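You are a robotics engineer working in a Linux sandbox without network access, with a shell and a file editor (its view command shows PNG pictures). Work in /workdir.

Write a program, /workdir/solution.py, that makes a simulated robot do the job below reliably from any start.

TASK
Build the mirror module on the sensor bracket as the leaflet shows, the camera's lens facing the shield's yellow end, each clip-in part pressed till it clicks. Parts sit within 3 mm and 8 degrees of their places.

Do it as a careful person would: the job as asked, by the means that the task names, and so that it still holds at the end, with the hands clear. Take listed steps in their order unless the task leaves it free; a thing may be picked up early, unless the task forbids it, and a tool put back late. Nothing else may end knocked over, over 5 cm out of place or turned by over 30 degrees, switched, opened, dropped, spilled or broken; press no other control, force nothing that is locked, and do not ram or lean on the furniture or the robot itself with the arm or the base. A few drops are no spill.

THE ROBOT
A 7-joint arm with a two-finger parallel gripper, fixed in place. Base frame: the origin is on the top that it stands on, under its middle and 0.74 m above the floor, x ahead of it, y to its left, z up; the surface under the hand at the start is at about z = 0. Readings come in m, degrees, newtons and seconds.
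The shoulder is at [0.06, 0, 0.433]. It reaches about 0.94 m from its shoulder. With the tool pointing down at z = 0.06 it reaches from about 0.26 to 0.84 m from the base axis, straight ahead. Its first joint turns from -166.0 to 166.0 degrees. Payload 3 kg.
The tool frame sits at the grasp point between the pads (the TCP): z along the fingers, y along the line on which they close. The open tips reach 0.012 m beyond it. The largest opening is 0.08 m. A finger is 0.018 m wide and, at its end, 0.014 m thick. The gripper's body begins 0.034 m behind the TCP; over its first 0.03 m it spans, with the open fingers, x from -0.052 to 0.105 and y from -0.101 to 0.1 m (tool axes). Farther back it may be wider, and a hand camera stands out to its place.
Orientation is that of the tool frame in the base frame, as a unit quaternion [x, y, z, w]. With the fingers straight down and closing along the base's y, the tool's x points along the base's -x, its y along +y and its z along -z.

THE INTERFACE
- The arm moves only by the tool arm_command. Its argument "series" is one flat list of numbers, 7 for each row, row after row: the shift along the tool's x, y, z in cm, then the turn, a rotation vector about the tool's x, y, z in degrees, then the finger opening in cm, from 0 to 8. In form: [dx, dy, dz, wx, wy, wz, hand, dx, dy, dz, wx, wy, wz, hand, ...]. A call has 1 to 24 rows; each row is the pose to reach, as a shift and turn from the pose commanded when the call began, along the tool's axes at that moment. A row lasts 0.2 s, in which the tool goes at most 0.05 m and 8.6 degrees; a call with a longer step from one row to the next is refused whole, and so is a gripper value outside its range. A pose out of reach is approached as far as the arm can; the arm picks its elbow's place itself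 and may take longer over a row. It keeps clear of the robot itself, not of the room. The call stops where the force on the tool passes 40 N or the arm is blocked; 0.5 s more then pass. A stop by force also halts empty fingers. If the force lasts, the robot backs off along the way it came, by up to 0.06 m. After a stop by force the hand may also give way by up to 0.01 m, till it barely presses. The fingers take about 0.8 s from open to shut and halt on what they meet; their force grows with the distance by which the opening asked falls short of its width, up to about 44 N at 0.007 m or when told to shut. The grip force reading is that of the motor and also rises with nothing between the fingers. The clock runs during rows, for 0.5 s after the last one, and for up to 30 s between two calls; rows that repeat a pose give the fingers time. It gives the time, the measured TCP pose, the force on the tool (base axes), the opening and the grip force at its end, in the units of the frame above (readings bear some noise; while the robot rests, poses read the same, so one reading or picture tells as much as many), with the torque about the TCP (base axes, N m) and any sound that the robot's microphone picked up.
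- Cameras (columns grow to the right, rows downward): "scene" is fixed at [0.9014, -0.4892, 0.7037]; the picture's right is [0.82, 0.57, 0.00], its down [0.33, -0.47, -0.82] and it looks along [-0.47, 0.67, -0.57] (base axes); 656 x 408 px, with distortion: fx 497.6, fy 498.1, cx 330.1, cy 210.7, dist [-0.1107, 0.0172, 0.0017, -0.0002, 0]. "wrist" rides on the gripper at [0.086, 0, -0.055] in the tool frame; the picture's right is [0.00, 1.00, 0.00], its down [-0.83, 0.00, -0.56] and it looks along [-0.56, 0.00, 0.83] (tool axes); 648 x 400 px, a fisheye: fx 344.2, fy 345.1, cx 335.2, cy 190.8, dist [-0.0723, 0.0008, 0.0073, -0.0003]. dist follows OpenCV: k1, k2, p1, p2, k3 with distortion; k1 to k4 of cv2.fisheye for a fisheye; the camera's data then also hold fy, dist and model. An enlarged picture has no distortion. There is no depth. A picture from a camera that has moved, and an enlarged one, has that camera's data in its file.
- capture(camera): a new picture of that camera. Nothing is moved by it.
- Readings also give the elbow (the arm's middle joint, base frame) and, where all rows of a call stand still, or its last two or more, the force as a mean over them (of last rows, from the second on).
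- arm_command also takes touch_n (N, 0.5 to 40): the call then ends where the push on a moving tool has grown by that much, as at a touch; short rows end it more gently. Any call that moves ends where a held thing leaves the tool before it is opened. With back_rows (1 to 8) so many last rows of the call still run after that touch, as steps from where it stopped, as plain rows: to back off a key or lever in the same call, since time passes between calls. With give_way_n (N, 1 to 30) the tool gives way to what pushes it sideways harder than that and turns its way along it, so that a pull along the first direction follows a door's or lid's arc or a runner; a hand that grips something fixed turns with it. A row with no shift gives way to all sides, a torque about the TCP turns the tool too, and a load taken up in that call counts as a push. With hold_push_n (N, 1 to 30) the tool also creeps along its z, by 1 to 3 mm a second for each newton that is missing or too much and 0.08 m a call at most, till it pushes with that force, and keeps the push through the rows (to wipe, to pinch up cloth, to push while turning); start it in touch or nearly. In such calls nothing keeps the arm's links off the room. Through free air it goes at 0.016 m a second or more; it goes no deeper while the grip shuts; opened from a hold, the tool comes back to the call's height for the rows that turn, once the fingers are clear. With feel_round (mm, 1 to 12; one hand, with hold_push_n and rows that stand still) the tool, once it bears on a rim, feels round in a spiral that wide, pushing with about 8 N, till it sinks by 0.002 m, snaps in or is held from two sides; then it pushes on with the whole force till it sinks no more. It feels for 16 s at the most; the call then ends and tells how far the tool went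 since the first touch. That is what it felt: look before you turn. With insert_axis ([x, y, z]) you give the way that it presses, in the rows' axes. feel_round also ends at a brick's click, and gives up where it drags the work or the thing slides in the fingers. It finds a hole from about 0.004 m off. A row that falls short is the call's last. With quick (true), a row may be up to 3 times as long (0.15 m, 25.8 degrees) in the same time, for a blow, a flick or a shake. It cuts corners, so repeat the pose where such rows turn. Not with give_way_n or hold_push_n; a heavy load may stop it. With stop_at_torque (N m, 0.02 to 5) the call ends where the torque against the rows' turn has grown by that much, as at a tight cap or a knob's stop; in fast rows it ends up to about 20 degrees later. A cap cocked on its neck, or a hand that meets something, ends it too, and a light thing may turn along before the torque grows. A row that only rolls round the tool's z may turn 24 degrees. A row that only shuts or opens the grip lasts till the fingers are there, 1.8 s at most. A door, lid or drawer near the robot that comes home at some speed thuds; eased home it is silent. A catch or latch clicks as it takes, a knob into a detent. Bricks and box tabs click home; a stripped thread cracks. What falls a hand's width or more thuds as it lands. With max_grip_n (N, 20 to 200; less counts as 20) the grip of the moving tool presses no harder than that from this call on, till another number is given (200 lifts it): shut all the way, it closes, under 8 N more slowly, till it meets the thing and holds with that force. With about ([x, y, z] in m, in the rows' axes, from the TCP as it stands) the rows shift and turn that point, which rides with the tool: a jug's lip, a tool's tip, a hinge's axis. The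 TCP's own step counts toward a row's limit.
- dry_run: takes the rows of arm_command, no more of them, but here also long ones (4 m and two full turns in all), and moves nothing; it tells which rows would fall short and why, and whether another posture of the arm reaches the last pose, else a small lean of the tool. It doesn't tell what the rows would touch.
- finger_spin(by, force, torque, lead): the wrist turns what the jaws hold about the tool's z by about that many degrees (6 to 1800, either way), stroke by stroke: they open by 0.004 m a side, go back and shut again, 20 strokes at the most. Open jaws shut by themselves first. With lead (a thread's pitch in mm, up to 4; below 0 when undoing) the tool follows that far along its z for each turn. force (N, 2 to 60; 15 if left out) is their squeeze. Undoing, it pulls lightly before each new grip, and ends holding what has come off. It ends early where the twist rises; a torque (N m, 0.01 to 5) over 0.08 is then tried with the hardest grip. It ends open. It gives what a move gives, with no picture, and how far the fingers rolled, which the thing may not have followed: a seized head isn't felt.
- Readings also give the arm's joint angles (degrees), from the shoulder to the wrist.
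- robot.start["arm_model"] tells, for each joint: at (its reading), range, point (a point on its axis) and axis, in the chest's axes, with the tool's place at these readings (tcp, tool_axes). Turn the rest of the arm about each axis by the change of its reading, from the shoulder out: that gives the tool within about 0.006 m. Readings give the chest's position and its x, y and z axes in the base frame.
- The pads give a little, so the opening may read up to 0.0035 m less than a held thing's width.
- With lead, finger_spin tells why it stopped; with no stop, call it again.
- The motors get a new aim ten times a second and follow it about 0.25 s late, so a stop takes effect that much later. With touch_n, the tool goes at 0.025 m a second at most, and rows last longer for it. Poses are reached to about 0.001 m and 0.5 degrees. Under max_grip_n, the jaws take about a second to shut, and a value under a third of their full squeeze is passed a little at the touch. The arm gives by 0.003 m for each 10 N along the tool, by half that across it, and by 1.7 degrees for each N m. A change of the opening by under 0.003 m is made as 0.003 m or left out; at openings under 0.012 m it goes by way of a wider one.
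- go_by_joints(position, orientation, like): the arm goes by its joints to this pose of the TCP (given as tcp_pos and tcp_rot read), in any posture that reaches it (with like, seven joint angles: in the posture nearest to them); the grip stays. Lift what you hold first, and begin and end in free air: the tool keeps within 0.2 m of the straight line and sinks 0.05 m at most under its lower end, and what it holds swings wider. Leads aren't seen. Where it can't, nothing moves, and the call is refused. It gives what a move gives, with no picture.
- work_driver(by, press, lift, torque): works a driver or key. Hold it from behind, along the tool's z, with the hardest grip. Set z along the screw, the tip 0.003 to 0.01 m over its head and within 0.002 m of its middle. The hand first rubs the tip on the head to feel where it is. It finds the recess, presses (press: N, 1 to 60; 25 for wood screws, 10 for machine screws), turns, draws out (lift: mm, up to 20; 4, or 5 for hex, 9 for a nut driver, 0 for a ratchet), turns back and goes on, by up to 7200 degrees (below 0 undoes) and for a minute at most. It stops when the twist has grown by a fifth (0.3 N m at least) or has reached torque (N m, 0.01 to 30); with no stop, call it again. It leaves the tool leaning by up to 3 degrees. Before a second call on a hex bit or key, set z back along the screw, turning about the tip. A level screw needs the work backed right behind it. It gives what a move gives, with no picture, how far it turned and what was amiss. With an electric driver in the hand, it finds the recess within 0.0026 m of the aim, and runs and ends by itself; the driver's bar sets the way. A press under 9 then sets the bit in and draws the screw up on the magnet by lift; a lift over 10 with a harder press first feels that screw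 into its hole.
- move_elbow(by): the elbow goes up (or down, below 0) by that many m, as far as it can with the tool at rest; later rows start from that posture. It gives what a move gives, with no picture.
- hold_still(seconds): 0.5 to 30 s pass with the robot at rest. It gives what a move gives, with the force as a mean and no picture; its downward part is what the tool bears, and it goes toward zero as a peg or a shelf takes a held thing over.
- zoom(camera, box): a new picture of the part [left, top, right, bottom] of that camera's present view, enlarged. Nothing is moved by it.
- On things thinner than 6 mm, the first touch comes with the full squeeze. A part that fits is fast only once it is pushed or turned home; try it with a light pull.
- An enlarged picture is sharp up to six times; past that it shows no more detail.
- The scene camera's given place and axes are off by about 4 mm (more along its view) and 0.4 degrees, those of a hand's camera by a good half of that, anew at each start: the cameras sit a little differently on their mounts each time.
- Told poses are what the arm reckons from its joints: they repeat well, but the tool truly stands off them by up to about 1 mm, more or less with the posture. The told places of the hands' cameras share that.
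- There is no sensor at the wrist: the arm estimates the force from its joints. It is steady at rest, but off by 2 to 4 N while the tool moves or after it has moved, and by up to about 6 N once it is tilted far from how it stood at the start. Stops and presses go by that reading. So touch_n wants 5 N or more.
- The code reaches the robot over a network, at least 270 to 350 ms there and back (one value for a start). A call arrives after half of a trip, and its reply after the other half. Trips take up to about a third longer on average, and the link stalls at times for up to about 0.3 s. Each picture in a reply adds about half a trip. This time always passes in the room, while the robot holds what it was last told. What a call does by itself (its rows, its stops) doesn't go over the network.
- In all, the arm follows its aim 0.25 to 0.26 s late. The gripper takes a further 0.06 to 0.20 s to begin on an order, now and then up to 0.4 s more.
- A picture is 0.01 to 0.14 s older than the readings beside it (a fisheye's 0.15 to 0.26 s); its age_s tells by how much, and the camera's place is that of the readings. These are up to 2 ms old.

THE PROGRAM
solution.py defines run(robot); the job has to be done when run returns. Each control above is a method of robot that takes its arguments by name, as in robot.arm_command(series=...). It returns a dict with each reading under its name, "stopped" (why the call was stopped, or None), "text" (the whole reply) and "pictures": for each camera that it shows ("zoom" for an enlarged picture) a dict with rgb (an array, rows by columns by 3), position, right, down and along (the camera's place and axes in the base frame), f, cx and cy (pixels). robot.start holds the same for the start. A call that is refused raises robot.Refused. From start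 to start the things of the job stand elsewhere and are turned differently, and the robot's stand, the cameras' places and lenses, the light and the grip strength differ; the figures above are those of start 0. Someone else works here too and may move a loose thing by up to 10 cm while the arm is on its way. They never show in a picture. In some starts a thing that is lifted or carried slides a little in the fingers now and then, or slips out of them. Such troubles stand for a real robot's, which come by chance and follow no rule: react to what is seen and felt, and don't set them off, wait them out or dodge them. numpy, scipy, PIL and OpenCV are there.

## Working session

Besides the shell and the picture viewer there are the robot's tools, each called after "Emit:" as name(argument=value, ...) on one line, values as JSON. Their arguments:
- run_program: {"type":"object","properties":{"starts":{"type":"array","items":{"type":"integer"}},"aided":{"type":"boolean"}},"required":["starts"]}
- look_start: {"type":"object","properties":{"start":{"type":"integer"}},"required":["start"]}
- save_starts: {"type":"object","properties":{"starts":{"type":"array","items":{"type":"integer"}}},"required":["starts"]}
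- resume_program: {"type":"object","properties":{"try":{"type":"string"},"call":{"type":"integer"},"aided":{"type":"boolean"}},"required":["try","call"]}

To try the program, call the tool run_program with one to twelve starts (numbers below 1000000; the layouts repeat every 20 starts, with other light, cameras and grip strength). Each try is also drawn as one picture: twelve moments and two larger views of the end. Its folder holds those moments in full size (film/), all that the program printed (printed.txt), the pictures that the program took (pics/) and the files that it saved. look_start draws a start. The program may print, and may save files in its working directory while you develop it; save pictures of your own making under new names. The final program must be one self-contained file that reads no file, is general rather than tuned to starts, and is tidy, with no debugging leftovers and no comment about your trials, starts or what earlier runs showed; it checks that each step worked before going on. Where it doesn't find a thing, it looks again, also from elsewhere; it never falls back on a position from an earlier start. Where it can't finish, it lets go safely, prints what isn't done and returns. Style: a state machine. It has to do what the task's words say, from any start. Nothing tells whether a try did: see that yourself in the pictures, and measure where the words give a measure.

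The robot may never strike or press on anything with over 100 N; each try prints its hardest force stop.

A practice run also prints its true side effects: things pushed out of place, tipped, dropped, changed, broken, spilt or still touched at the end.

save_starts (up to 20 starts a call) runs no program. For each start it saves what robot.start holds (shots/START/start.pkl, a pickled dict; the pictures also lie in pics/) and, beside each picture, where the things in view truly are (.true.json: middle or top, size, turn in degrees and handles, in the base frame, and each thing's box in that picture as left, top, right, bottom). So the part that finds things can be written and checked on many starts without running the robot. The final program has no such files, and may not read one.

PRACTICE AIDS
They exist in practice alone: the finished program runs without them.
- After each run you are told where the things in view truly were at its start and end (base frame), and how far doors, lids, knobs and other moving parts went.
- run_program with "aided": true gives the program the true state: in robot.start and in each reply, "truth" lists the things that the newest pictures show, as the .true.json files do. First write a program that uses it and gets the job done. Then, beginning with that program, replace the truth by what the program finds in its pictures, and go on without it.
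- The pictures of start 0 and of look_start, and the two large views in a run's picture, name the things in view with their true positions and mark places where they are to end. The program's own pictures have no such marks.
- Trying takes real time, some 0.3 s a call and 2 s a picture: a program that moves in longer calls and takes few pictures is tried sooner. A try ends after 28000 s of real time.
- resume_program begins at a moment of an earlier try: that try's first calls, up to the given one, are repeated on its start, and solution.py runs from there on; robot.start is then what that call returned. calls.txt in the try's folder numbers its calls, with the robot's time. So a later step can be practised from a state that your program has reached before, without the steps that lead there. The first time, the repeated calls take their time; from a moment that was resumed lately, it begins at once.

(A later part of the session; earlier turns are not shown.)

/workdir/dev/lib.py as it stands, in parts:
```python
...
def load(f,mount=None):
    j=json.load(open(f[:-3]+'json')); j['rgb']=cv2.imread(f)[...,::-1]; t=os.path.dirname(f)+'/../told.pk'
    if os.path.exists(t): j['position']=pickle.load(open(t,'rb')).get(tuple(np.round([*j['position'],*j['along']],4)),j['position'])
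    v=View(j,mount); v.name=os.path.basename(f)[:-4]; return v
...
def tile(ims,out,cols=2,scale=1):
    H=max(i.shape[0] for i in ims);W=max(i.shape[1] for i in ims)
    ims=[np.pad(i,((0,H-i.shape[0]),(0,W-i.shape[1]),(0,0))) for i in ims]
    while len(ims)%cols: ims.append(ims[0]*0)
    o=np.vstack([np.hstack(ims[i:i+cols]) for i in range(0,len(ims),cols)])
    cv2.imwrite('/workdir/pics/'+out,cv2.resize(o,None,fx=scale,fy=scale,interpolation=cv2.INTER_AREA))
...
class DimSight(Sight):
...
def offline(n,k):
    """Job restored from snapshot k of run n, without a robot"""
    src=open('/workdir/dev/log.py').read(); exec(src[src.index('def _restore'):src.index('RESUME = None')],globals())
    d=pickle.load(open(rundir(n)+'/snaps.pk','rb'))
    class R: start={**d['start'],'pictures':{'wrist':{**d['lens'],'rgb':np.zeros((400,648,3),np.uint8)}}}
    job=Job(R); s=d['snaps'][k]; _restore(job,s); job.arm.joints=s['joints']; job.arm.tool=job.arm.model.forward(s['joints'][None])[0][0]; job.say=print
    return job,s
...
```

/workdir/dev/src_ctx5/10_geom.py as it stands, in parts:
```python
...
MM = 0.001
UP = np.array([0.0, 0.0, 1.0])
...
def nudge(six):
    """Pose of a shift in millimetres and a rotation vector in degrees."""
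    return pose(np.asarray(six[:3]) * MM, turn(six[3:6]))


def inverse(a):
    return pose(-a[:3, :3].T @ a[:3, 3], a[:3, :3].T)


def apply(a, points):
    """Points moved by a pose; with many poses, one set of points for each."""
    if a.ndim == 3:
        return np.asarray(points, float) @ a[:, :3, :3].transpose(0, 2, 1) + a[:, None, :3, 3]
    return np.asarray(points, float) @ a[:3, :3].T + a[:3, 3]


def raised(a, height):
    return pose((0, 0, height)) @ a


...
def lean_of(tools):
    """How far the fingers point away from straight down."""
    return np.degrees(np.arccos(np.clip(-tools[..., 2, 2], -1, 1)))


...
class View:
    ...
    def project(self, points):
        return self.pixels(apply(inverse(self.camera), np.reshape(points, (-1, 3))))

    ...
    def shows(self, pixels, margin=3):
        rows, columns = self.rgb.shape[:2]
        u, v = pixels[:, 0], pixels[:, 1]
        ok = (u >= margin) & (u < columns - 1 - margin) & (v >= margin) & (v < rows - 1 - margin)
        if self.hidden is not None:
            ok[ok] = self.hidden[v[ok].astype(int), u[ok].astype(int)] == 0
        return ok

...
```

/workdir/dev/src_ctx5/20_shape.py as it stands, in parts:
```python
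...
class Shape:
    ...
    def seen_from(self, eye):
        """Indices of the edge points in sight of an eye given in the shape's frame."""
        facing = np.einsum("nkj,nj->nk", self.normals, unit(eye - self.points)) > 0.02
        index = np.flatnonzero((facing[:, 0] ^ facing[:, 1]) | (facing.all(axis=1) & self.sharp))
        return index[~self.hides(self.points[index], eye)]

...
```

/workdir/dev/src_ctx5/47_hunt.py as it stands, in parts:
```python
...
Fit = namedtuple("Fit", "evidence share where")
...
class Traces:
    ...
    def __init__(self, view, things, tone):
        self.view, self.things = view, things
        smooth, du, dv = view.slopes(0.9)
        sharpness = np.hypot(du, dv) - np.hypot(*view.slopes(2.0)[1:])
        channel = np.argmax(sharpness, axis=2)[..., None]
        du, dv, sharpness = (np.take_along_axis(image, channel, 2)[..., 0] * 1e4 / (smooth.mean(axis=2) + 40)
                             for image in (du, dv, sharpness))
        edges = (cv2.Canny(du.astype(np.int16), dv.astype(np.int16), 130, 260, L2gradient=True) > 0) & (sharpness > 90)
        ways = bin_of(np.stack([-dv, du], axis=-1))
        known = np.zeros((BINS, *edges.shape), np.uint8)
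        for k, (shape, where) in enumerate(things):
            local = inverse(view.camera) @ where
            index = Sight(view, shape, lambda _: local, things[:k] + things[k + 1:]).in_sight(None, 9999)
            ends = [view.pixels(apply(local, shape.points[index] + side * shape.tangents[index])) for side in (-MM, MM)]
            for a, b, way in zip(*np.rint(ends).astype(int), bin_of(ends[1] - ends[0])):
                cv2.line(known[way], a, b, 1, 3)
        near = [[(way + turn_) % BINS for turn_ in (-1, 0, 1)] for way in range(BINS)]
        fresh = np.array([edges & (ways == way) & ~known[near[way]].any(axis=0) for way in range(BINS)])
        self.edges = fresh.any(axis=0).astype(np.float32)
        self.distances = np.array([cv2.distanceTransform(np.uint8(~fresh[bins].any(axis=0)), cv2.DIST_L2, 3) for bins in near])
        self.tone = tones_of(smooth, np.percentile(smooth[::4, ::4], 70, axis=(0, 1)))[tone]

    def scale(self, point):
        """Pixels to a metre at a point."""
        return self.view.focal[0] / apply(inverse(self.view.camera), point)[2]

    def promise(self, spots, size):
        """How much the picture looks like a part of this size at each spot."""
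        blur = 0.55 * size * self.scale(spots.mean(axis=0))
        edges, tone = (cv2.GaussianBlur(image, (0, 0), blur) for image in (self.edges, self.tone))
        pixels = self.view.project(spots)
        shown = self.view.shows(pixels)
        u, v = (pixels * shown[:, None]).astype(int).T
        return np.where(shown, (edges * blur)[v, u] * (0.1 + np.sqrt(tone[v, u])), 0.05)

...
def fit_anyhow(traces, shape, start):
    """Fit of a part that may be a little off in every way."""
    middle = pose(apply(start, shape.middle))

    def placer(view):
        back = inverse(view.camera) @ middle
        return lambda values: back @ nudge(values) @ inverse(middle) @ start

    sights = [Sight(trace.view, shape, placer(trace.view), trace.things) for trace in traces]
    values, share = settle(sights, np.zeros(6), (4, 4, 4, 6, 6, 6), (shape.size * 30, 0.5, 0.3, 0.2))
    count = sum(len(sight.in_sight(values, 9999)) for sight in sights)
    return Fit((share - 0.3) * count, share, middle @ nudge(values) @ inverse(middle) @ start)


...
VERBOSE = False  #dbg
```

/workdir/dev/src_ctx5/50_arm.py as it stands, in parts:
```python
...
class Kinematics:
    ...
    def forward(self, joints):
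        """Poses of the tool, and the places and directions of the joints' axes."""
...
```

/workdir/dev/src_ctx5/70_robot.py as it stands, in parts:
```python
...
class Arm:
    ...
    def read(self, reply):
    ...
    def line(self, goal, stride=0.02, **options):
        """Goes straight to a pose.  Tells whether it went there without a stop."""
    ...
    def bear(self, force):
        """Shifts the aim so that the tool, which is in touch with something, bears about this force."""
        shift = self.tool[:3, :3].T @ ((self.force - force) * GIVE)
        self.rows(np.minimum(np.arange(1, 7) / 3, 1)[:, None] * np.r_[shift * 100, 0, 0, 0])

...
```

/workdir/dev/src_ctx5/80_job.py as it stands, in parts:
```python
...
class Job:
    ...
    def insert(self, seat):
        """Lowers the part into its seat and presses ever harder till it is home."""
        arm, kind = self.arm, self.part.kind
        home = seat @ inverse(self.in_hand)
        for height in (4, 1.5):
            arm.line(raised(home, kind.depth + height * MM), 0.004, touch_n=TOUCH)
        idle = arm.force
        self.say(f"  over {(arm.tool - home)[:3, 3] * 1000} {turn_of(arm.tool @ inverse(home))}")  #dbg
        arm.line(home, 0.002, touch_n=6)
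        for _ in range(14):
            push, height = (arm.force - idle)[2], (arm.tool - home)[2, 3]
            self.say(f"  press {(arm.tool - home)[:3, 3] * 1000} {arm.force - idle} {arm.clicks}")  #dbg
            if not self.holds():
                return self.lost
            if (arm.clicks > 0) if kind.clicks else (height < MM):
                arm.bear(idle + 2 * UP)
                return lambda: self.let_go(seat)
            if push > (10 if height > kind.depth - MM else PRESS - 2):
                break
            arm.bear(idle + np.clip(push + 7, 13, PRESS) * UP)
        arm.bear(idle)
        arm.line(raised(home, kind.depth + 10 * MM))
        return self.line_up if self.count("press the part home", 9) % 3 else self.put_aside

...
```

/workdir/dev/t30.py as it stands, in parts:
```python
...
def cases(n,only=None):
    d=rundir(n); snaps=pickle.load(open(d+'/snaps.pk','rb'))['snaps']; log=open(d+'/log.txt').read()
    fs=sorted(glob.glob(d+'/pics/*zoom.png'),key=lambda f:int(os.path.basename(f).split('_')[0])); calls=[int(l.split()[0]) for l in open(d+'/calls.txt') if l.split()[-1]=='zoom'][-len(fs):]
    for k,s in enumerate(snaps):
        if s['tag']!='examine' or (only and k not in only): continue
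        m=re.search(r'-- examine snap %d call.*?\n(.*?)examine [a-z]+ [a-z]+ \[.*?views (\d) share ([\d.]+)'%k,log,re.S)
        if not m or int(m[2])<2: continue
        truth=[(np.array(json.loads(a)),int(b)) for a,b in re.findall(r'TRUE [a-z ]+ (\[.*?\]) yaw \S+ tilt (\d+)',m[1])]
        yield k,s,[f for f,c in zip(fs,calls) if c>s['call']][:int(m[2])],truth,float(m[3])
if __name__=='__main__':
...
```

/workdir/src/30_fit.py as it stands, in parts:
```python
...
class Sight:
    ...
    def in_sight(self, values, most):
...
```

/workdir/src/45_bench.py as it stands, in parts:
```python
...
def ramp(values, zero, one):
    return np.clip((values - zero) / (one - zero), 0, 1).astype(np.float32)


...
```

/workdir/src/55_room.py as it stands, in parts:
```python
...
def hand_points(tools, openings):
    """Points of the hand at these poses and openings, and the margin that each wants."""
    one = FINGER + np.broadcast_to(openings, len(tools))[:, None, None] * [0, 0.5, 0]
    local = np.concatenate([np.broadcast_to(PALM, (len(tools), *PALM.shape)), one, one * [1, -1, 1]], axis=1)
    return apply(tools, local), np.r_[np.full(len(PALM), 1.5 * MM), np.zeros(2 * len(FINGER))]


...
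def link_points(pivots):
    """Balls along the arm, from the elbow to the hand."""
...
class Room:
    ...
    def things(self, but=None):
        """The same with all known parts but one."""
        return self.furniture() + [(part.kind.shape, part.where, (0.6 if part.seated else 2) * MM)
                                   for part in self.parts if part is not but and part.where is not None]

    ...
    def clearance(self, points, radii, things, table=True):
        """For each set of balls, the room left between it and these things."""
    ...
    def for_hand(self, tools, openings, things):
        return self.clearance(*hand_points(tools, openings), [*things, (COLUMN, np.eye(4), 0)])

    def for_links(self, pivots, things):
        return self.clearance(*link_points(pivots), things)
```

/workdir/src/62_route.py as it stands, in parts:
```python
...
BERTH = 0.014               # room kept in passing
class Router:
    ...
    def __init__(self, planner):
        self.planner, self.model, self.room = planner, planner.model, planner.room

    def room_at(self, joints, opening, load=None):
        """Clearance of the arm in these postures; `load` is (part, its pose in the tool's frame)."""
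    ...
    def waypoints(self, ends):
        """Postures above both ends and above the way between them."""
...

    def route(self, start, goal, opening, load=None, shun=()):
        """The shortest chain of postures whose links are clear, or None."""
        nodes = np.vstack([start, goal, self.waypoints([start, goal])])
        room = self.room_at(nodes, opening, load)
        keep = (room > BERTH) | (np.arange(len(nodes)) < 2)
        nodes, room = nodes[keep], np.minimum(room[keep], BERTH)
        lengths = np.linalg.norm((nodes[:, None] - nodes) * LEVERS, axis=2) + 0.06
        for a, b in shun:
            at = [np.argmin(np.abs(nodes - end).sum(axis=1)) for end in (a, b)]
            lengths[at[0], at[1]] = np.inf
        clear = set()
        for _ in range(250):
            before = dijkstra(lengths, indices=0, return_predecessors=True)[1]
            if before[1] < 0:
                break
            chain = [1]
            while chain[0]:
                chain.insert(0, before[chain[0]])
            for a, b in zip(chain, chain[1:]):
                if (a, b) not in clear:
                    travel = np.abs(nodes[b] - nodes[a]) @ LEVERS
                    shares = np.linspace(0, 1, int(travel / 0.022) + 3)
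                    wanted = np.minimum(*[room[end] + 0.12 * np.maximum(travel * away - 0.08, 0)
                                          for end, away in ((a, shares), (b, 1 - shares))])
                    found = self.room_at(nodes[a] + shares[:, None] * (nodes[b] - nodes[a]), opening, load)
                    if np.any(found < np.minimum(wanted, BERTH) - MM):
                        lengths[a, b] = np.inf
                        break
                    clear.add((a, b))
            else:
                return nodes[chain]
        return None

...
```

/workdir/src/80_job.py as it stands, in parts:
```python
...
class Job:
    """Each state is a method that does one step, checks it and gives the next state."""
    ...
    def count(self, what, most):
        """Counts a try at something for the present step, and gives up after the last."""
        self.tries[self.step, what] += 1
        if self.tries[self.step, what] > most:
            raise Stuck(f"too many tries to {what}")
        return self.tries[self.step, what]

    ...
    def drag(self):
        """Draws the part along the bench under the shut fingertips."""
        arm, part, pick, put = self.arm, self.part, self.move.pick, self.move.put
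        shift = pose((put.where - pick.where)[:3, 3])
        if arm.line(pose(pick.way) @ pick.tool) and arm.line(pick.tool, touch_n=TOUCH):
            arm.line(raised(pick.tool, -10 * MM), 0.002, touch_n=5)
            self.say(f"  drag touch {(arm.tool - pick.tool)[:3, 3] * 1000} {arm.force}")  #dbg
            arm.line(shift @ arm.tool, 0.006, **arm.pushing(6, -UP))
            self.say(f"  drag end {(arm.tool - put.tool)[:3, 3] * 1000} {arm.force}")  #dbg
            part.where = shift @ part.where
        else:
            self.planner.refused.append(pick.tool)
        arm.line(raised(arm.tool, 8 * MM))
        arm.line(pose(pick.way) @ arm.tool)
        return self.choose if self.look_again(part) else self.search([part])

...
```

```bash
cd /workdir && ls runs/026_start23/pics/*zoom.png | wc -l; grep -c zoom runs/026_start23/calls.txt; ls runs/026_start23/pics/*zoom.png | sed 's/.*\///' | sort -n | awk 'NR%12==0' | tr '\n' ' '; grep zoom runs/026_start23/calls.txt | awk 'NR%12==0{printf $1" "}'; ls runs/026_start23/pics | wc -l; tail -2 runs/026_start23/calls.txt
```

```text
199
199
042_zoom.png 161_zoom.png 236_zoom.png 307_zoom.png 383_zoom.png 452_zoom.png 524_zoom.png 575_zoom.png 641_zoom.png 703_zoom.png 769_zoom.png 840_zoom.png 908_zoom.png 981_zoom.png 1065_zoom.png 1143_zoom.png 33 131 198 264 335 401 470 515 571 627 691 760 826 898 980 1057 460
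1093 2302.7 s zoom
1094 2305.6 s arm_command
```

```bash
cd /workdir && sed -i "s/calls=\[int(l.split()\[0\]) for l/calls=[float(l.split()[1]) for l/; s/if c>s\['call'\]/if c>s['t']+0.9/" dev/t30.py && export OMP_NUM_THREADS=1; python3 dev/t30.py 26.23:40,43,46,48,49,54,55,56,58,64,14,15
```

```text
26.23:14 humidity sensor r0.14 old 0.45 new 0.45 ev   40 err  373 tilt  90/ 90   7s FALSE
26.23:15 humidity sensor r0.02 old 0.49 new 0.49 ev  136 err  373 tilt 145/ 90   6s FALSE
26.23:40 sensor cover    r0.08 old 0.39 new 0.39 ev   80 err    2 tilt 152/180   8s MISS
26.23:43 sensor cover    r0.11 old 0.92 new 0.92 ev  101 err  277 tilt  37/  0   5s MISS
26.23:46 sensor cover    r0.14 old 0.54 new 0.54 ev  207 err  358 tilt 145/  0   7s FALSE
26.23:48 sensor cover    r0.07 old 0.38 new 0.38 ev   83 err   47 tilt 116/  0   7s MISS
26.23:49 sensor cover    r0.14 old 0.61 new 0.61 ev  218 err  289 tilt 120/  0   6s FALSE
26.23:54 sensor cover    r0.09 old 0.73 new 0.73 ev  439 err    1 tilt 176/180   3s ok
26.23:55 sensor cover    r0.02 old 0.31 new 0.31 ev   13 err    3 tilt 164/180   3s MISS
26.23:56 sensor cover    r0.09 old 0.62 new 0.62 ev   99 err  250 tilt  70/  0   2s FALSE
26.23:58 sensor cover    r0.13 old 0.49 new 0.49 ev  191 err  357 tilt 149/  0   7s FALSE
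26.23:64 sensor cover    r0.03 old 0.92 new 0.92 ev  668 err    0 tilt 180/180   6s ok
```

View /workdir/pics/v.png

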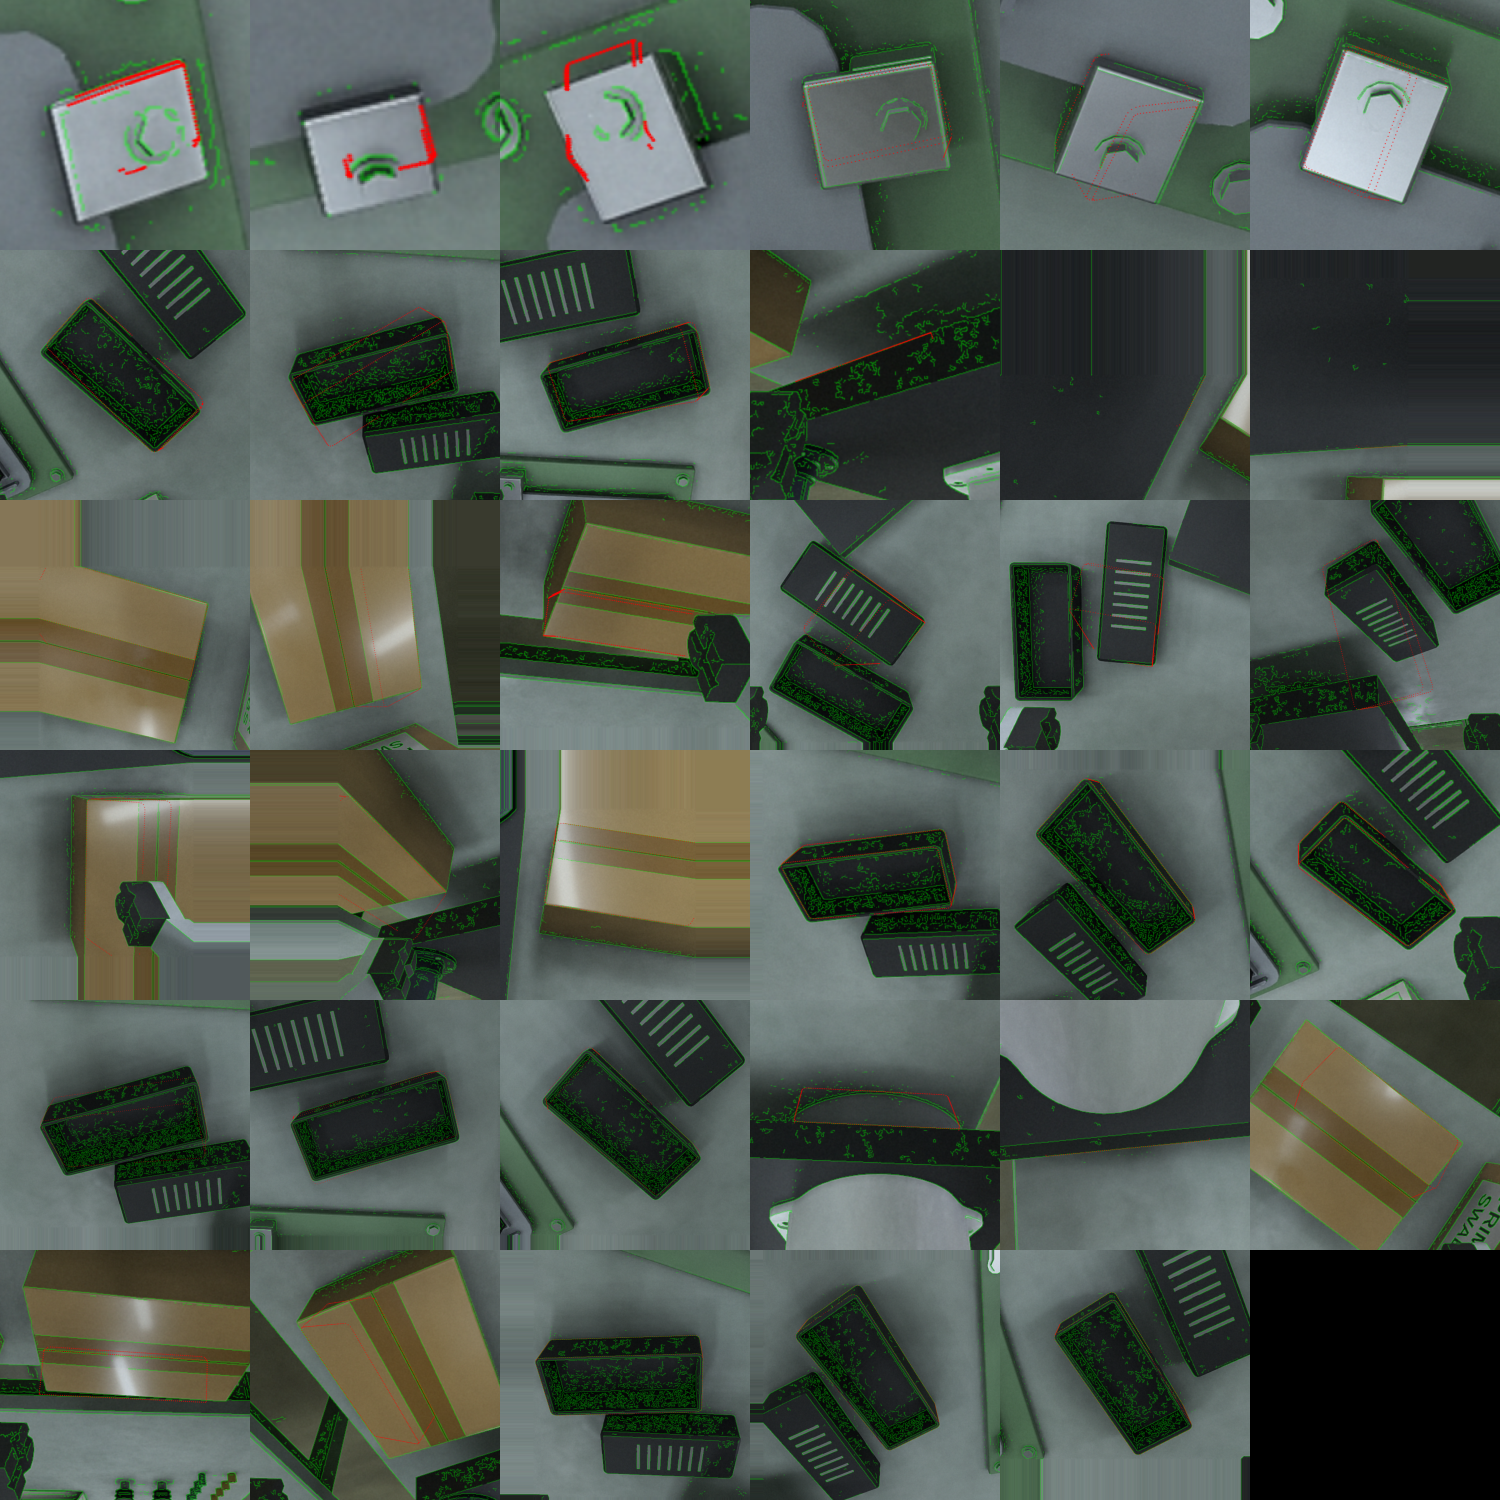

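```bash
cd /workdir && python3 - <<'E'
def sub(f,a,b,n=1):
    s=open(f).read(); assert s.count(a)==n,(f,a,s.count(a)); open(f,'w').write(s.replace(a,b))
f='src/47_hunt.py'
sub(f,'''        edges = (cv2.Canny(du.astype(np.int16), dv.astype(np.int16), 130, 260, L2gradient=True) > 0) & (sharpness > 90)
''','''        edges = cv2.Canny(du.astype(np.int16), dv.astype(np.int16), 130, 260, L2gradient=True) > 0
        grain = cv2.medianBlur(np.uint8(np.minimum(np.hypot(du, dv), 150)), 31)
        edges &= (sharpness > 90) & (np.hypot(du, dv) > 3.0 * grain)
''')
sub(f,'''    count = sum(len(sight.in_sight(values, 9999)) for sight in sights)
    return Fit((share - 0.3) * count, share, middle @ nudge(values) @ inverse(middle) @ start)
''','''    where = middle @ nudge(values) @ inverse(middle) @ start
    inner = apply(where, shape.middle + 0.85 * (shape.points - shape.middle))
    tones = np.concatenate([trace.tone_at(inner[sight.in_sight(values, 9999)]) for trace, sight in zip(traces, sights)])
    whole = sum(len(shape.seen_from(apply(inverse(where), trace.view.camera[:3, 3]))) for trace in traces)
    if VERBOSE: print(f"      tone {tones.sum() / max(len(tones), 1):.2f} seen {len(tones) / max(whole, 1):.2f} share {share:.2f}")  #dbg
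    share *= ramp(len(tones) / max(whole, 1), 0.15, 0.35) * ramp(tones.sum() / max(len(tones), 1), 0.05, 0.25)
    return Fit((share - 0.3) * len(tones), share, where)
''')
sub(f,'''    def promise(self, spots, size):
        """How much the picture looks like a part of this size at each spot."""
        blur = 0.55 * size * self.scale(spots.mean(axis=0))
''','''    def tone_at(self, points):
        pixels = self.view.project(points)
        u, v = pixels[self.view.shows(pixels)].astype(int).T
        return self.tone[v, u]

    def promise(self, spots, size):
        """How much the picture looks like a part of this size at each spot."""
        blur = 0.55 * size * self.scale(spots.mean(axis=0))
''')
sub(f,"return self.view.focal[0] / apply(inverse(self.view.camera), point)[2]","return self.view.focal[0] / max(apply(inverse(self.view.camera), point)[2], 0.05)")
E
sed -i 's/^        ok=e<6/        VERBOSE=True; sys.stdout.write(""); fit_anyhow(T,kind.shape,fit.where); VERBOSE=False\n        ok=e<6/' dev/t30.py
export OMP_NUM_THREADS=1; (python3 dev/t30.py 26.23 > /tmp/a.txt 2>&1 & python3 dev/t30.py 26.20 18.1 18.7 18.9 18.11 > /tmp/b.txt 2>&1; wait); cat /tmp/a.txt /tmp/b.txt | paste - - | sed 's/share.*\t/ /' | cut -c5-140
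```

```text
  tone 0.97 seen 1.00  26.23:2 lane camera     r0.03 old 0.74 new 0.74 ev  970 err    1 tilt   0/  0   4s ok
  tone 0.82 seen 1.00  26.23:9 glare shield    r0.03 old 0.93 new 0.93 ev 1349 err    1 tilt   0/  0   3s ok
  tone 0.00 seen 0.03  26.23:14 humidity sensor r0.14 old 0.45 new 0.00 ev  -11 err  372 tilt 127/ 90   7s -
  tone 0.00 seen 0.19  26.23:15 humidity sensor r0.02 old 0.49 new 0.00 ev  -70 err  377 tilt  78/ 90   7s -
  tone 0.87 seen 1.00  26.23:16 humidity sensor r0.03 old 0.82 new 0.82 ev  646 err    1 tilt  90/ 90   2s ok
  tone 0.82 seen 1.00  26.23:19 humidity sensor r0.03 old 0.77 new 0.77 ev  653 err    1 tilt   0/  0   3s ok
  tone 0.94 seen 1.00  26.23:23 humidity sensor r0.14 old 0.79 new 0.79 ev  681 err    0 tilt   1/  0   3s ok
  tone 0.84 seen 1.00  26.23:24 humidity sensor r0.02 old 0.91 new 0.91 ev  836 err    0 tilt   0/  0   3s ok
  tone 1.00 seen 1.00  26.23:29 sensor lens     r0.03 old 0.72 new 0.73 ev  438 err    1 tilt 180/  0   2s ok
  tone 0.77 seen 0.99  26.23:34 light sensor    r0.14 old 0.79 new 0.78 ev  622 err    1 tilt  11/ 11   3s ok
  tone 0.75 seen 0.99  26.23:35 light sensor    r0.02 old 0.86 new 0.86 ev  727 err    0 tilt  11/ 11   2s ok
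  tone 1.00 seen 0.94  26.23:40 sensor cover    r0.08 old 0.39 new 0.96 ev  649 err    0 tilt 180/180   4s ok
  tone 0.78 seen 0.67  26.23:41 sensor cover    r0.14 old 0.41 new 0.33 ev   38 err   71 tilt  71/180   8s -
  tone 0.13 seen 0.59  26.23:42 sensor cover    r0.02 old 0.27 new 0.09 ev -133 err  250 tilt 134/180   3s -
  tone 0.46 seen 0.34  26.23:43 sensor cover    r0.11 old 0.92 new 0.48 ev   60 err  256 tilt 121/  0   8s MISS
  tone 0.25 seen 1.00  26.23:46 sensor cover    r0.14 old 0.54 new 0.36 ev   46 err  365 tilt 166/  0   8s -
  tone 0.00 seen 1.00  26.23:47 sensor cover    r0.02 old 0.41 new 0.00 ev -284 err  359 tilt 151/  0   3s -
  tone 0.79 seen 0.81  26.23:48 sensor cover    r0.07 old 0.38 new 0.38 ev   72 err  146 tilt 172/  0   8s MISS
  tone 0.16 seen 0.03  26.23:49 sensor cover    r0.14 old 0.61 new 0.00 ev   -8 err  159 tilt  69/  0   7s -
  tone 0.03 seen 1.00  26.23:50 sensor cover    r0.02 old 0.37 new 0.00 ev -294 err  301 tilt 123/  0   4s -
  tone 0.24 seen 1.00  26.23:53 sensor cover    r0.10 old 0.32 new 0.29 ev   -5 err  361 tilt 153/  0   9s -
  tone 1.00 seen 0.97  26.23:54 sensor cover    r0.09 old 0.73 new 0.93 ev  666 err    0 tilt 180/180   3s ok
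  tone 1.00 seen 0.95  26.23:55 sensor cover    r0.02 old 0.31 new 0.96 ev  647 err    0 tilt 180/180   3s ok
  tone 0.98 seen 0.54  26.23:56 sensor cover    r0.09 old 0.62 new 0.37 ev   24 err  254 tilt  75/  0   5s -
  tone 0.68 seen 0.87  26.23:58 sensor cover    r0.13 old 0.49 new 0.43 ev  129 err  481 tilt 152/  0   8s FALSE
  tone 0.00 seen 1.00  26.23:60 sensor cover    r0.02 old 0.43 new 0.00 ev -298 err  359 tilt 145/  0   3s -
  tone 0.69 seen 0.54  26.23:61 sensor cover    r0.13 old 0.41 new 0.36 ev   42 err  523 tilt  80/  0   7s -
  tone 0.68 seen 1.00  26.23:62 sensor cover    r0.02 old 0.40 new 0.39 ev   54 err  552 tilt 133/  0   2s -
  tone 1.00 seen 0.98  26.23:64 sensor cover    r0.03 old 0.92 new 0.92 ev  668 err    0 tilt 180/180   3s ok
  tone 1.00 seen 1.00  26.23:69 sensor cover    r0.03 old 0.84 new 0.84 ev  689 err    1 tilt  90/ 90   2s ok
  tone 0.91 seen 1.00  26.23:85 sensor cover    r0.07 old 0.93 new 0.93 ev 1665 err    0 tilt   0/  0   3s ok
  tone 0.91 seen 1.00  26.23:86 sensor cover    r0.02 old 0.89 new 0.89 ev 1524 err    1 tilt   0/  0   3s ok
  tone 0.90 seen 1.00  26.23:89 sensor cover    r0.08 old 0.88 new 0.88 ev 1555 err    1 tilt   0/  0   3s ok
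  tone 0.90 seen 1.00  26.23:90 sensor cover    r0.02 old 0.90 new 0.90 ev 1588 err    1 tilt   0/  0   3s ok
  tone 1.00 seen 1.00  26.23:96 sensor cover    r0.08 old 0.98 new 0.98 ev  668 err    0 tilt 180/180   3s ok
  tone 1.00 seen 1.00  26.23:97 sensor cover    r0.02 old 0.88 new 0.88 ev  615 err    0 tilt 180/180   3s ok
  tone 1.00 seen 1.00  26.23:100 sensor cover    r0.03 old 0.86 new 0.86 ev  999 err    0 tilt  90/ 90   2s ok
  tone 0.91 seen 1.00  26.23:103 sensor cover    r0.03 old 0.92 new 0.92 ev 1570 err    1 tilt   0/  0   3s ok
  tone 0.90 seen 1.00  26.23:108 mirror stem     r0.04 old 0.65 new 0.65 ev  570 err    1 tilt  93/ 93   3s ok
  tone 0.50 seen 1.00  26.23:115 mirror head     r0.10 old 0.74 new 0.74 ev 1115 err    0 tilt   3/  3   3s ok
  tone 0.43 seen 1.00  26.23:116 mirror head     r0.02 old 0.78 new 0.78 ev 1149 err    1 tilt   3/  3   3s ok
  tone 0.96 seen 1.00  26.20:2 lane camera     r0.14 old 0.68 new 0.68 ev  940 err    1 tilt  11/ 12   4s ok
  tone 0.34 seen 1.00  26.20:3 lane camera     r0.02 old 0.82 new 0.82 ev 1220 err    1 tilt  11/ 12   4s ok
  tone 0.89 seen 1.00  26.20:9 glare shield    r0.03 old 0.89 new 0.89 ev 1277 err    1 tilt   0/  0   3s ok
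  tone 0.87 seen 1.00  26.20:18 humidity sensor r0.03 old 0.82 new 0.82 ev  650 err    1 tilt  90/ 90   2s ok
  tone 0.84 seen 1.00  26.20:22 humidity sensor r0.03 old 0.93 new 0.93 ev  848 err    1 tilt   0/  0   2s ok
  tone 1.00 seen 1.00  26.20:28 sensor lens     r0.03 old 0.84 new 0.84 ev  545 err    0 tilt   0/  0   2s ok
  tone 0.86 seen 1.00  26.20:31 sensor lens     r0.03 old 0.88 new 0.88 ev  587 err    1 tilt 180/  0   2s ok
  tone 0.78 seen 1.00  26.20:36 light sensor    r0.03 old 0.92 new 0.92 ev  812 err    0 tilt   0/  0   2s ok
  tone 1.00 seen 1.00  26.20:41 sensor cover    r0.08 old 0.95 new 0.95 ev  639 err    0 tilt 180/180   3s ok
  tone 1.00 seen 1.00  26.20:42 sensor cover    r0.02 old 0.93 new 0.93 ev  637 err    1 tilt 180/180   3s ok
  tone 1.00 seen 1.00  26.20:45 sensor cover    r0.03 old 0.88 new 0.88 ev  942 err    0 tilt  90/ 90   2s ok
  tone 0.91 seen 1.00  26.20:48 sensor cover    r0.03 old 0.95 new 0.95 ev 1663 err    1 tilt   0/  0   3s ok
  tone 0.98 seen 0.97  26.20:54 sensor cover    r0.05 old 0.80 new 0.80 ev  765 err    0 tilt  90/ 90   4s ok
  tone 0.99 seen 1.00  26.20:57 sensor cover    r0.03 old 0.86 new 0.86 ev  892 err    0 tilt  90/ 90   3s ok
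  tone 0.91 seen 1.00  26.20:60 sensor cover    r0.03 old 0.88 new 0.88 ev 1536 err    0 tilt   0/  0   3s ok
  tone 0.92 seen 1.00  26.20:65 mirror stem     r0.04 old 0.65 new 0.65 ev  584 err    1 tilt  96/ 96   3s ok
  tone 0.31 seen 0.63  26.20:74 mirror head     r0.14 old 0.12 new 0.27 ev  -24 err  138 tilt  69/  0   9s -
  tone 0.55 seen 1.00  26.20:75 mirror head     r0.11 old 0.72 new 0.72 ev 1013 err    0 tilt   0/  0   5s ok
  tone 0.42 seen 1.00  26.20:76 mirror head     r0.02 old 0.79 new 0.79 ev 1209 err    1 tilt   0/  0   4s ok
  tone 0.90 seen 1.00  18.1:27 mirror stem     r0.03 old 0.65 new 0.65 ev  547 err    1 tilt  93/ 93   3s ok
  tone 0.86 seen 1.00  18.7:10 sensor lens     r0.03 old 0.85 new 0.85 ev  559 err    1 tilt   0/  0   2s ok
  tone 0.90 seen 1.00  18.9:13 sensor cover    r0.08 old 0.88 new 0.88 ev 1555 err    1 tilt   0/  0   3s ok
  tone 0.90 seen 1.00  18.9:14 sensor cover    r0.02 old 0.89 new 0.89 ev 1534 err    1 tilt   0/  0   3s ok
  tone 0.96 seen 1.00  18.11:2 lane camera     r0.14 old 0.71 new 0.71 ev  946 err    1 tilt   0/  0   3s ok
  tone 0.29 seen 1.00  18.11:3 lane camera     r0.02 old 0.79 new 0.79 ev 1183 err    1 tilt   0/  0   4s ok
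  tone 0.53 seen 1.00  18.11:36 mirror head     r0.02 old 0.65 new 0.74 ev 1085 err    0 tilt  34/ 34   4s ok
```

```bash
cd /workdir && sed -i 's/ramp(tones.sum() \/ max(len(tones), 1), 0.05, 0.25)/ramp(tones.sum() \/ max(len(tones), 1), 0.03, 0.13)/' src/47_hunt.py && grep -h "TRUE sensor lens" runs/*/log.txt; python3 - <<'E'
exec(open('/workdir/dev/t30.py').read().split("if __name__")[0])
ims=[]
for n,k in (('26.23',29),('26.20',28)):
    for k,s,fs,truth,old in cases(n,[k]):
        for f in fs:
            v=load(f,s['mount']); u=v.project(truth[0][0])[0]; ims.append(cv2.getRectSubPix(cv2.imread(f),(260,260),tuple(map(float,u))))
tile(ims,'m.png',6)
E
```

```text
      TRUE sensor lens [0.412, 0.196, 0.028] yaw 69.0 tilt 0 z [0.022, 0.034]
      TRUE sensor lens [0.412, 0.196, 0.028] yaw 69.0 tilt 0 z [0.022, 0.034]
      TRUE sensor lens [0.379, 0.111, 0.006] yaw -36.0 tilt 0 z [0.0, 0.012]
      TRUE sensor lens [0.379, 0.111, 0.006] yaw -36.0 tilt 0 z [0.0, 0.012]
      TRUE sensor lens [0.546, 0.059, 0.006] yaw -64.0 tilt 0 z [0.0, 0.012]
      TRUE sensor lens [0.591, 0.078, 0.006] yaw 173.0 tilt 0 z [0.0, 0.012]
      TRUE sensor lens [0.571, 0.09, 0.006] yaw 172.0 tilt 0 z [0.0, 0.012]
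      TRUE sensor lens [0.624, 0.197, 0.006] yaw -118.0 tilt 0 z [0.0, 0.012]
```

View /workdir/pics/m.png

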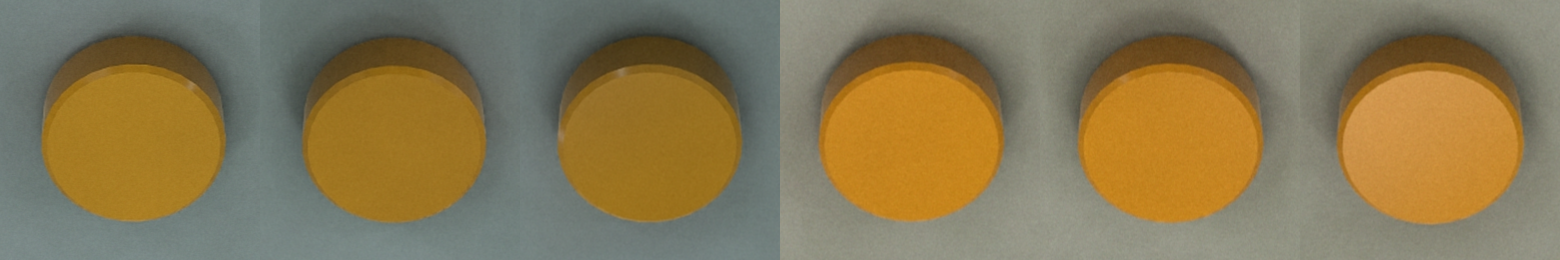

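```bash
cd /workdir && cat > dev/t31.py <<'E'
exec(open('/workdir/dev/lib.py').read())
for a in sys.argv[1:]:
    n,k=a.split(':'); job,s=offline(n,int(k)); R=job.router
    load=None if s['in_hand'] is None else (job.part,s['in_hand'])
    print(a,s['joints'],s['goal'],'room',R.room_at(np.array([s['joints'],s['goal']]),s['opening'],load),job.arm.tool[:3,3],lean_of(job.arm.tool),s['opening'])
    tools,piv,_=job.arm.model.forward(s['joints'][None])
    for t in job.room.things():
        h,l=job.room.clearance(*hand_points(tools,s['opening']),[t],False)[0],job.room.clearance(*link_points(piv),[t],False)[0]
        if min(h,l)<0.019: print('   near',t[1][:3,3],h,l)
    print('   bench',job.room.for_hand(tools,s['opening'],[]),job.room.for_links(piv,[]))
    ch=R.route(s['joints'],s['goal'],s['opening'],load); print(ch)
    if ch is not None: print(job.arm.model.forward(ch)[0][:,:3,3])
E
OMP_NUM_THREADS=1 python3 dev/t31.py 26.23:73 26.23:44 26.23:51 26.23:59
```

```text
26.23:73 [  78.6   46.7    4.3   98.5   -3.5   71.1 -177.5] [  82.835   17.007   -0.003  127.567   -0.035   36.27  -182.573] room [0.004 0.018] [0.129 0.518 0.103] 36.126456255486055 0.065
   near [0.475 0.548 0.   ] 0.005628272992076796 0.02
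   near [0.44  0.275 0.   ] 0.02 0.004024308618694961
   bench [0.02] [0.02]
None
26.23:44 [  89.4   -8.3   11.1  153.2   -4.6   49.  -191.4] [ 113.774   -0.125   -2.825  163.464  -17.97    30.919 -198.848] room [0.02 0.02] [0.008 0.356 0.268] 14.842953753779952 0.08
   bench [0.02] [0.02]
[[  89.4     -8.3     11.1    153.2     -4.6     49.    -191.4  ]
 [ 113.774   -0.125   -2.825  163.464  -17.97    30.919 -198.848]]
[[ 0.008  0.356  0.268]
 [-0.041  0.29   0.183]]
26.23:51 [103.2 -32.9   1.9 165.1   4.1  49.9 -65.8] [108.336 -24.985   0.126 168.725   1.433  35.977 -71.739] room [0.02 0.02] [-0.026  0.306  0.336] 2.9297358513719565 0.08
   bench [0.02] [0.02]
[[103.2   -32.9     1.9   165.1     4.1    49.9   -65.8  ]
 [108.336 -24.985   0.126 168.725   1.433  35.977 -71.739]]
[[-0.026  0.306  0.336]
 [-0.043  0.307  0.287]]
26.23:59 [104.5  -6.1   7.6 155.5   4.   31.4 -65. ] [112.458  -2.192   0.348 163.969   2.597  17.947 -72.91 ] room [0.018 0.016] [-0.09   0.371  0.259] 1.5020972058445023 0.08
   near [0. 0. 0.] 0.02 0.017927307905279896
   bench [0.02] [0.02]
[[104.5    -6.1     7.6   155.5     4.     31.4   -65.   ]
 [112.458  -2.192   0.348 163.969   2.597  17.947 -72.91 ]]
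[[-0.09   0.371  0.259]
 [-0.078  0.33   0.206]]
```

```bash
cd /workdir && python3 - <<'E'
def sub(f,a,b,n=1):
    s=open(f).read(); assert s.count(a)==n,(f,a,s.count(a)); open(f,'w').write(s.replace(a,b))
f='src/62_route.py'
sub(f,'''    def route(self, start, goal, opening, load=None, shun=()):
        """The shortest chain of postures whose links are clear, or None."""
        nodes = np.vstack([start, goal, self.waypoints([start, goal])])
        room = self.room_at(nodes, opening, load)
        keep = (room > BERTH) | (np.arange(len(nodes)) < 2)
        nodes, room = nodes[keep], np.minimum(room[keep], BERTH)
''','''    def route(self, start, goal, opening, load=None, shun=()):
        """The shortest chain of postures whose links are clear, with a wide berth if that can be; or None."""
        nodes = np.vstack([start, goal, self.waypoints([start, goal]), *self.trail[-3:]])
        for berth in (BERTH, BERTH / 4):
            chain = self.chain(nodes, berth, lambda joints: self.room_at(joints, opening, load), shun)
            if chain is not None:
                self.trail.append(chain[:-1])
                return chain
        return None

    def chain(self, nodes, berth, room_at, shun):
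        """Links the first two postures by way of the others."""
        room = room_at(nodes)
        keep = (room > berth) | (np.arange(len(nodes)) < 2)
        nodes, room = nodes[keep], np.minimum(room[keep], berth)
''')
sub(f,"found = self.room_at(nodes[a] + shares[:, None] * (nodes[b] - nodes[a]), opening, load)","found = room_at(nodes[a] + shares[:, None] * (nodes[b] - nodes[a]))")
sub(f,"np.minimum(wanted, BERTH) - MM","np.minimum(wanted, berth) - MM")
sub(f,'''planner, planner.model, planner.room
''','''planner, planner.model, planner.room
        self.trail = []             # earlier chains, by which the arm can go back
''')
f='src/80_job.py'
sub(f,'''            arm.line(raised(pick.tool, -10 * MM), 0.002, touch_n=5)
            self.say(f"  drag touch''','''            idle = arm.force
            arm.line(raised(pick.tool, -15 * MM), 0.002, touch_n=5)
            arm.bear(idle + 5 * UP)
            self.say(f"  drag touch''')
E
OMP_NUM_THREADS=1 python3 dev/t31.py 26.23:73 | tail -8
cat > /tmp/stop.py <<'E'

_c3, _n3 = Job.choose, [0]
def _choose3(self):
    _n3[0] += 1
    return None if _n3[0] > 1 else _c3(self)
Job.choose = _choose3
E
dev/resume.sh 26.20 11 /tmp/stop.py
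```

```text
26.23:73 [  78.6   46.7    4.3   98.5   -3.5   71.1 -177.5] [  82.835   17.007   -0.003  127.567   -0.035   36.27  -182.573] room [0.004 0.018] [0.129 0.518 0.103] 36.126456255486055 0.065
   near [0.475 0.548 0.   ] 0.005628272992076796 0.02
   near [0.44  0.275 0.   ] 0.02 0.004024308618694961
   bench [0.02] [0.02]
[[  78.6     46.7      4.3     98.5     -3.5     71.1   -177.5  ]
 [  82.835   17.007   -0.003  127.567   -0.035   36.27  -182.573]]
[[0.129 0.518 0.103]
 [0.128 0.542 0.238]]call 153 t 300.8
```

Emit:
resume_program(try="026_start20", call=153, aided=true)

```text
start 20: the program ran to its end; ended at 330 s after 14 calls; force stops 1, the hardest at 40 N; side effects: none; picture: runs/027_start20/film.png
truly, at the start (base frame, m): sensor lens middle [0.592, -0.004, 0.006], turned 158.0 degrees; glare shield middle [0.208, 0.146, 0.011], turned -179.0 degrees; lane camera middle [0.328, 0.084, 0.011], turned 33.0 degrees; light sensor middle [0.623, 0.239, 0.008], turned -10.0 degrees; humidity sensor middle [0.65, 0.139, 0.009], turned -119.0 degrees; sensor cover middle [0.198, 0.287, 0.018], turned -71.0 degrees; sensor cover middle [0.024, 0.38, 0.018], turned 3.0 degrees; mirror stem middle [0.542, 0.148, 0.012], turned 114.0 degrees; mirror head middle [0.675, 0.35, 0.013], turned -170.0 degrees
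truly, at the end (base frame, m): sensor lens middle [0.592, -0.004, 0.006], turned 158.0 degrees; glare shield middle [0.244, 0.246, 0.011], turned 107.0 degrees; lane camera middle [0.397, 0.277, 0.033], turned 0.0 degrees; light sensor middle [0.623, 0.239, 0.008], turned -10.0 degrees; humidity sensor middle [0.65, 0.139, 0.009], turned -119.0 degrees; sensor cover middle [0.198, 0.287, 0.018], turned -71.0 degrees; sensor cover middle [0.024, 0.38, 0.018], turned 3.0 degrees; mirror stem middle [0.542, 0.148, 0.012], turned 114.0 degrees; mirror head middle [0.675, 0.35, 0.013], turned -170.0 degrees; leaflet middle [0.442, 0.595, 0.133], turned -4.0 degrees; lens tissue carton middle [-0.14, 0.33, 0.033], turned -4.0 degrees
Not fitted: glare shield, humidity sensor, sensor lens, light sensor, sensor cover, sensor cover, mirror stem, mirror head (None).
step 1
```

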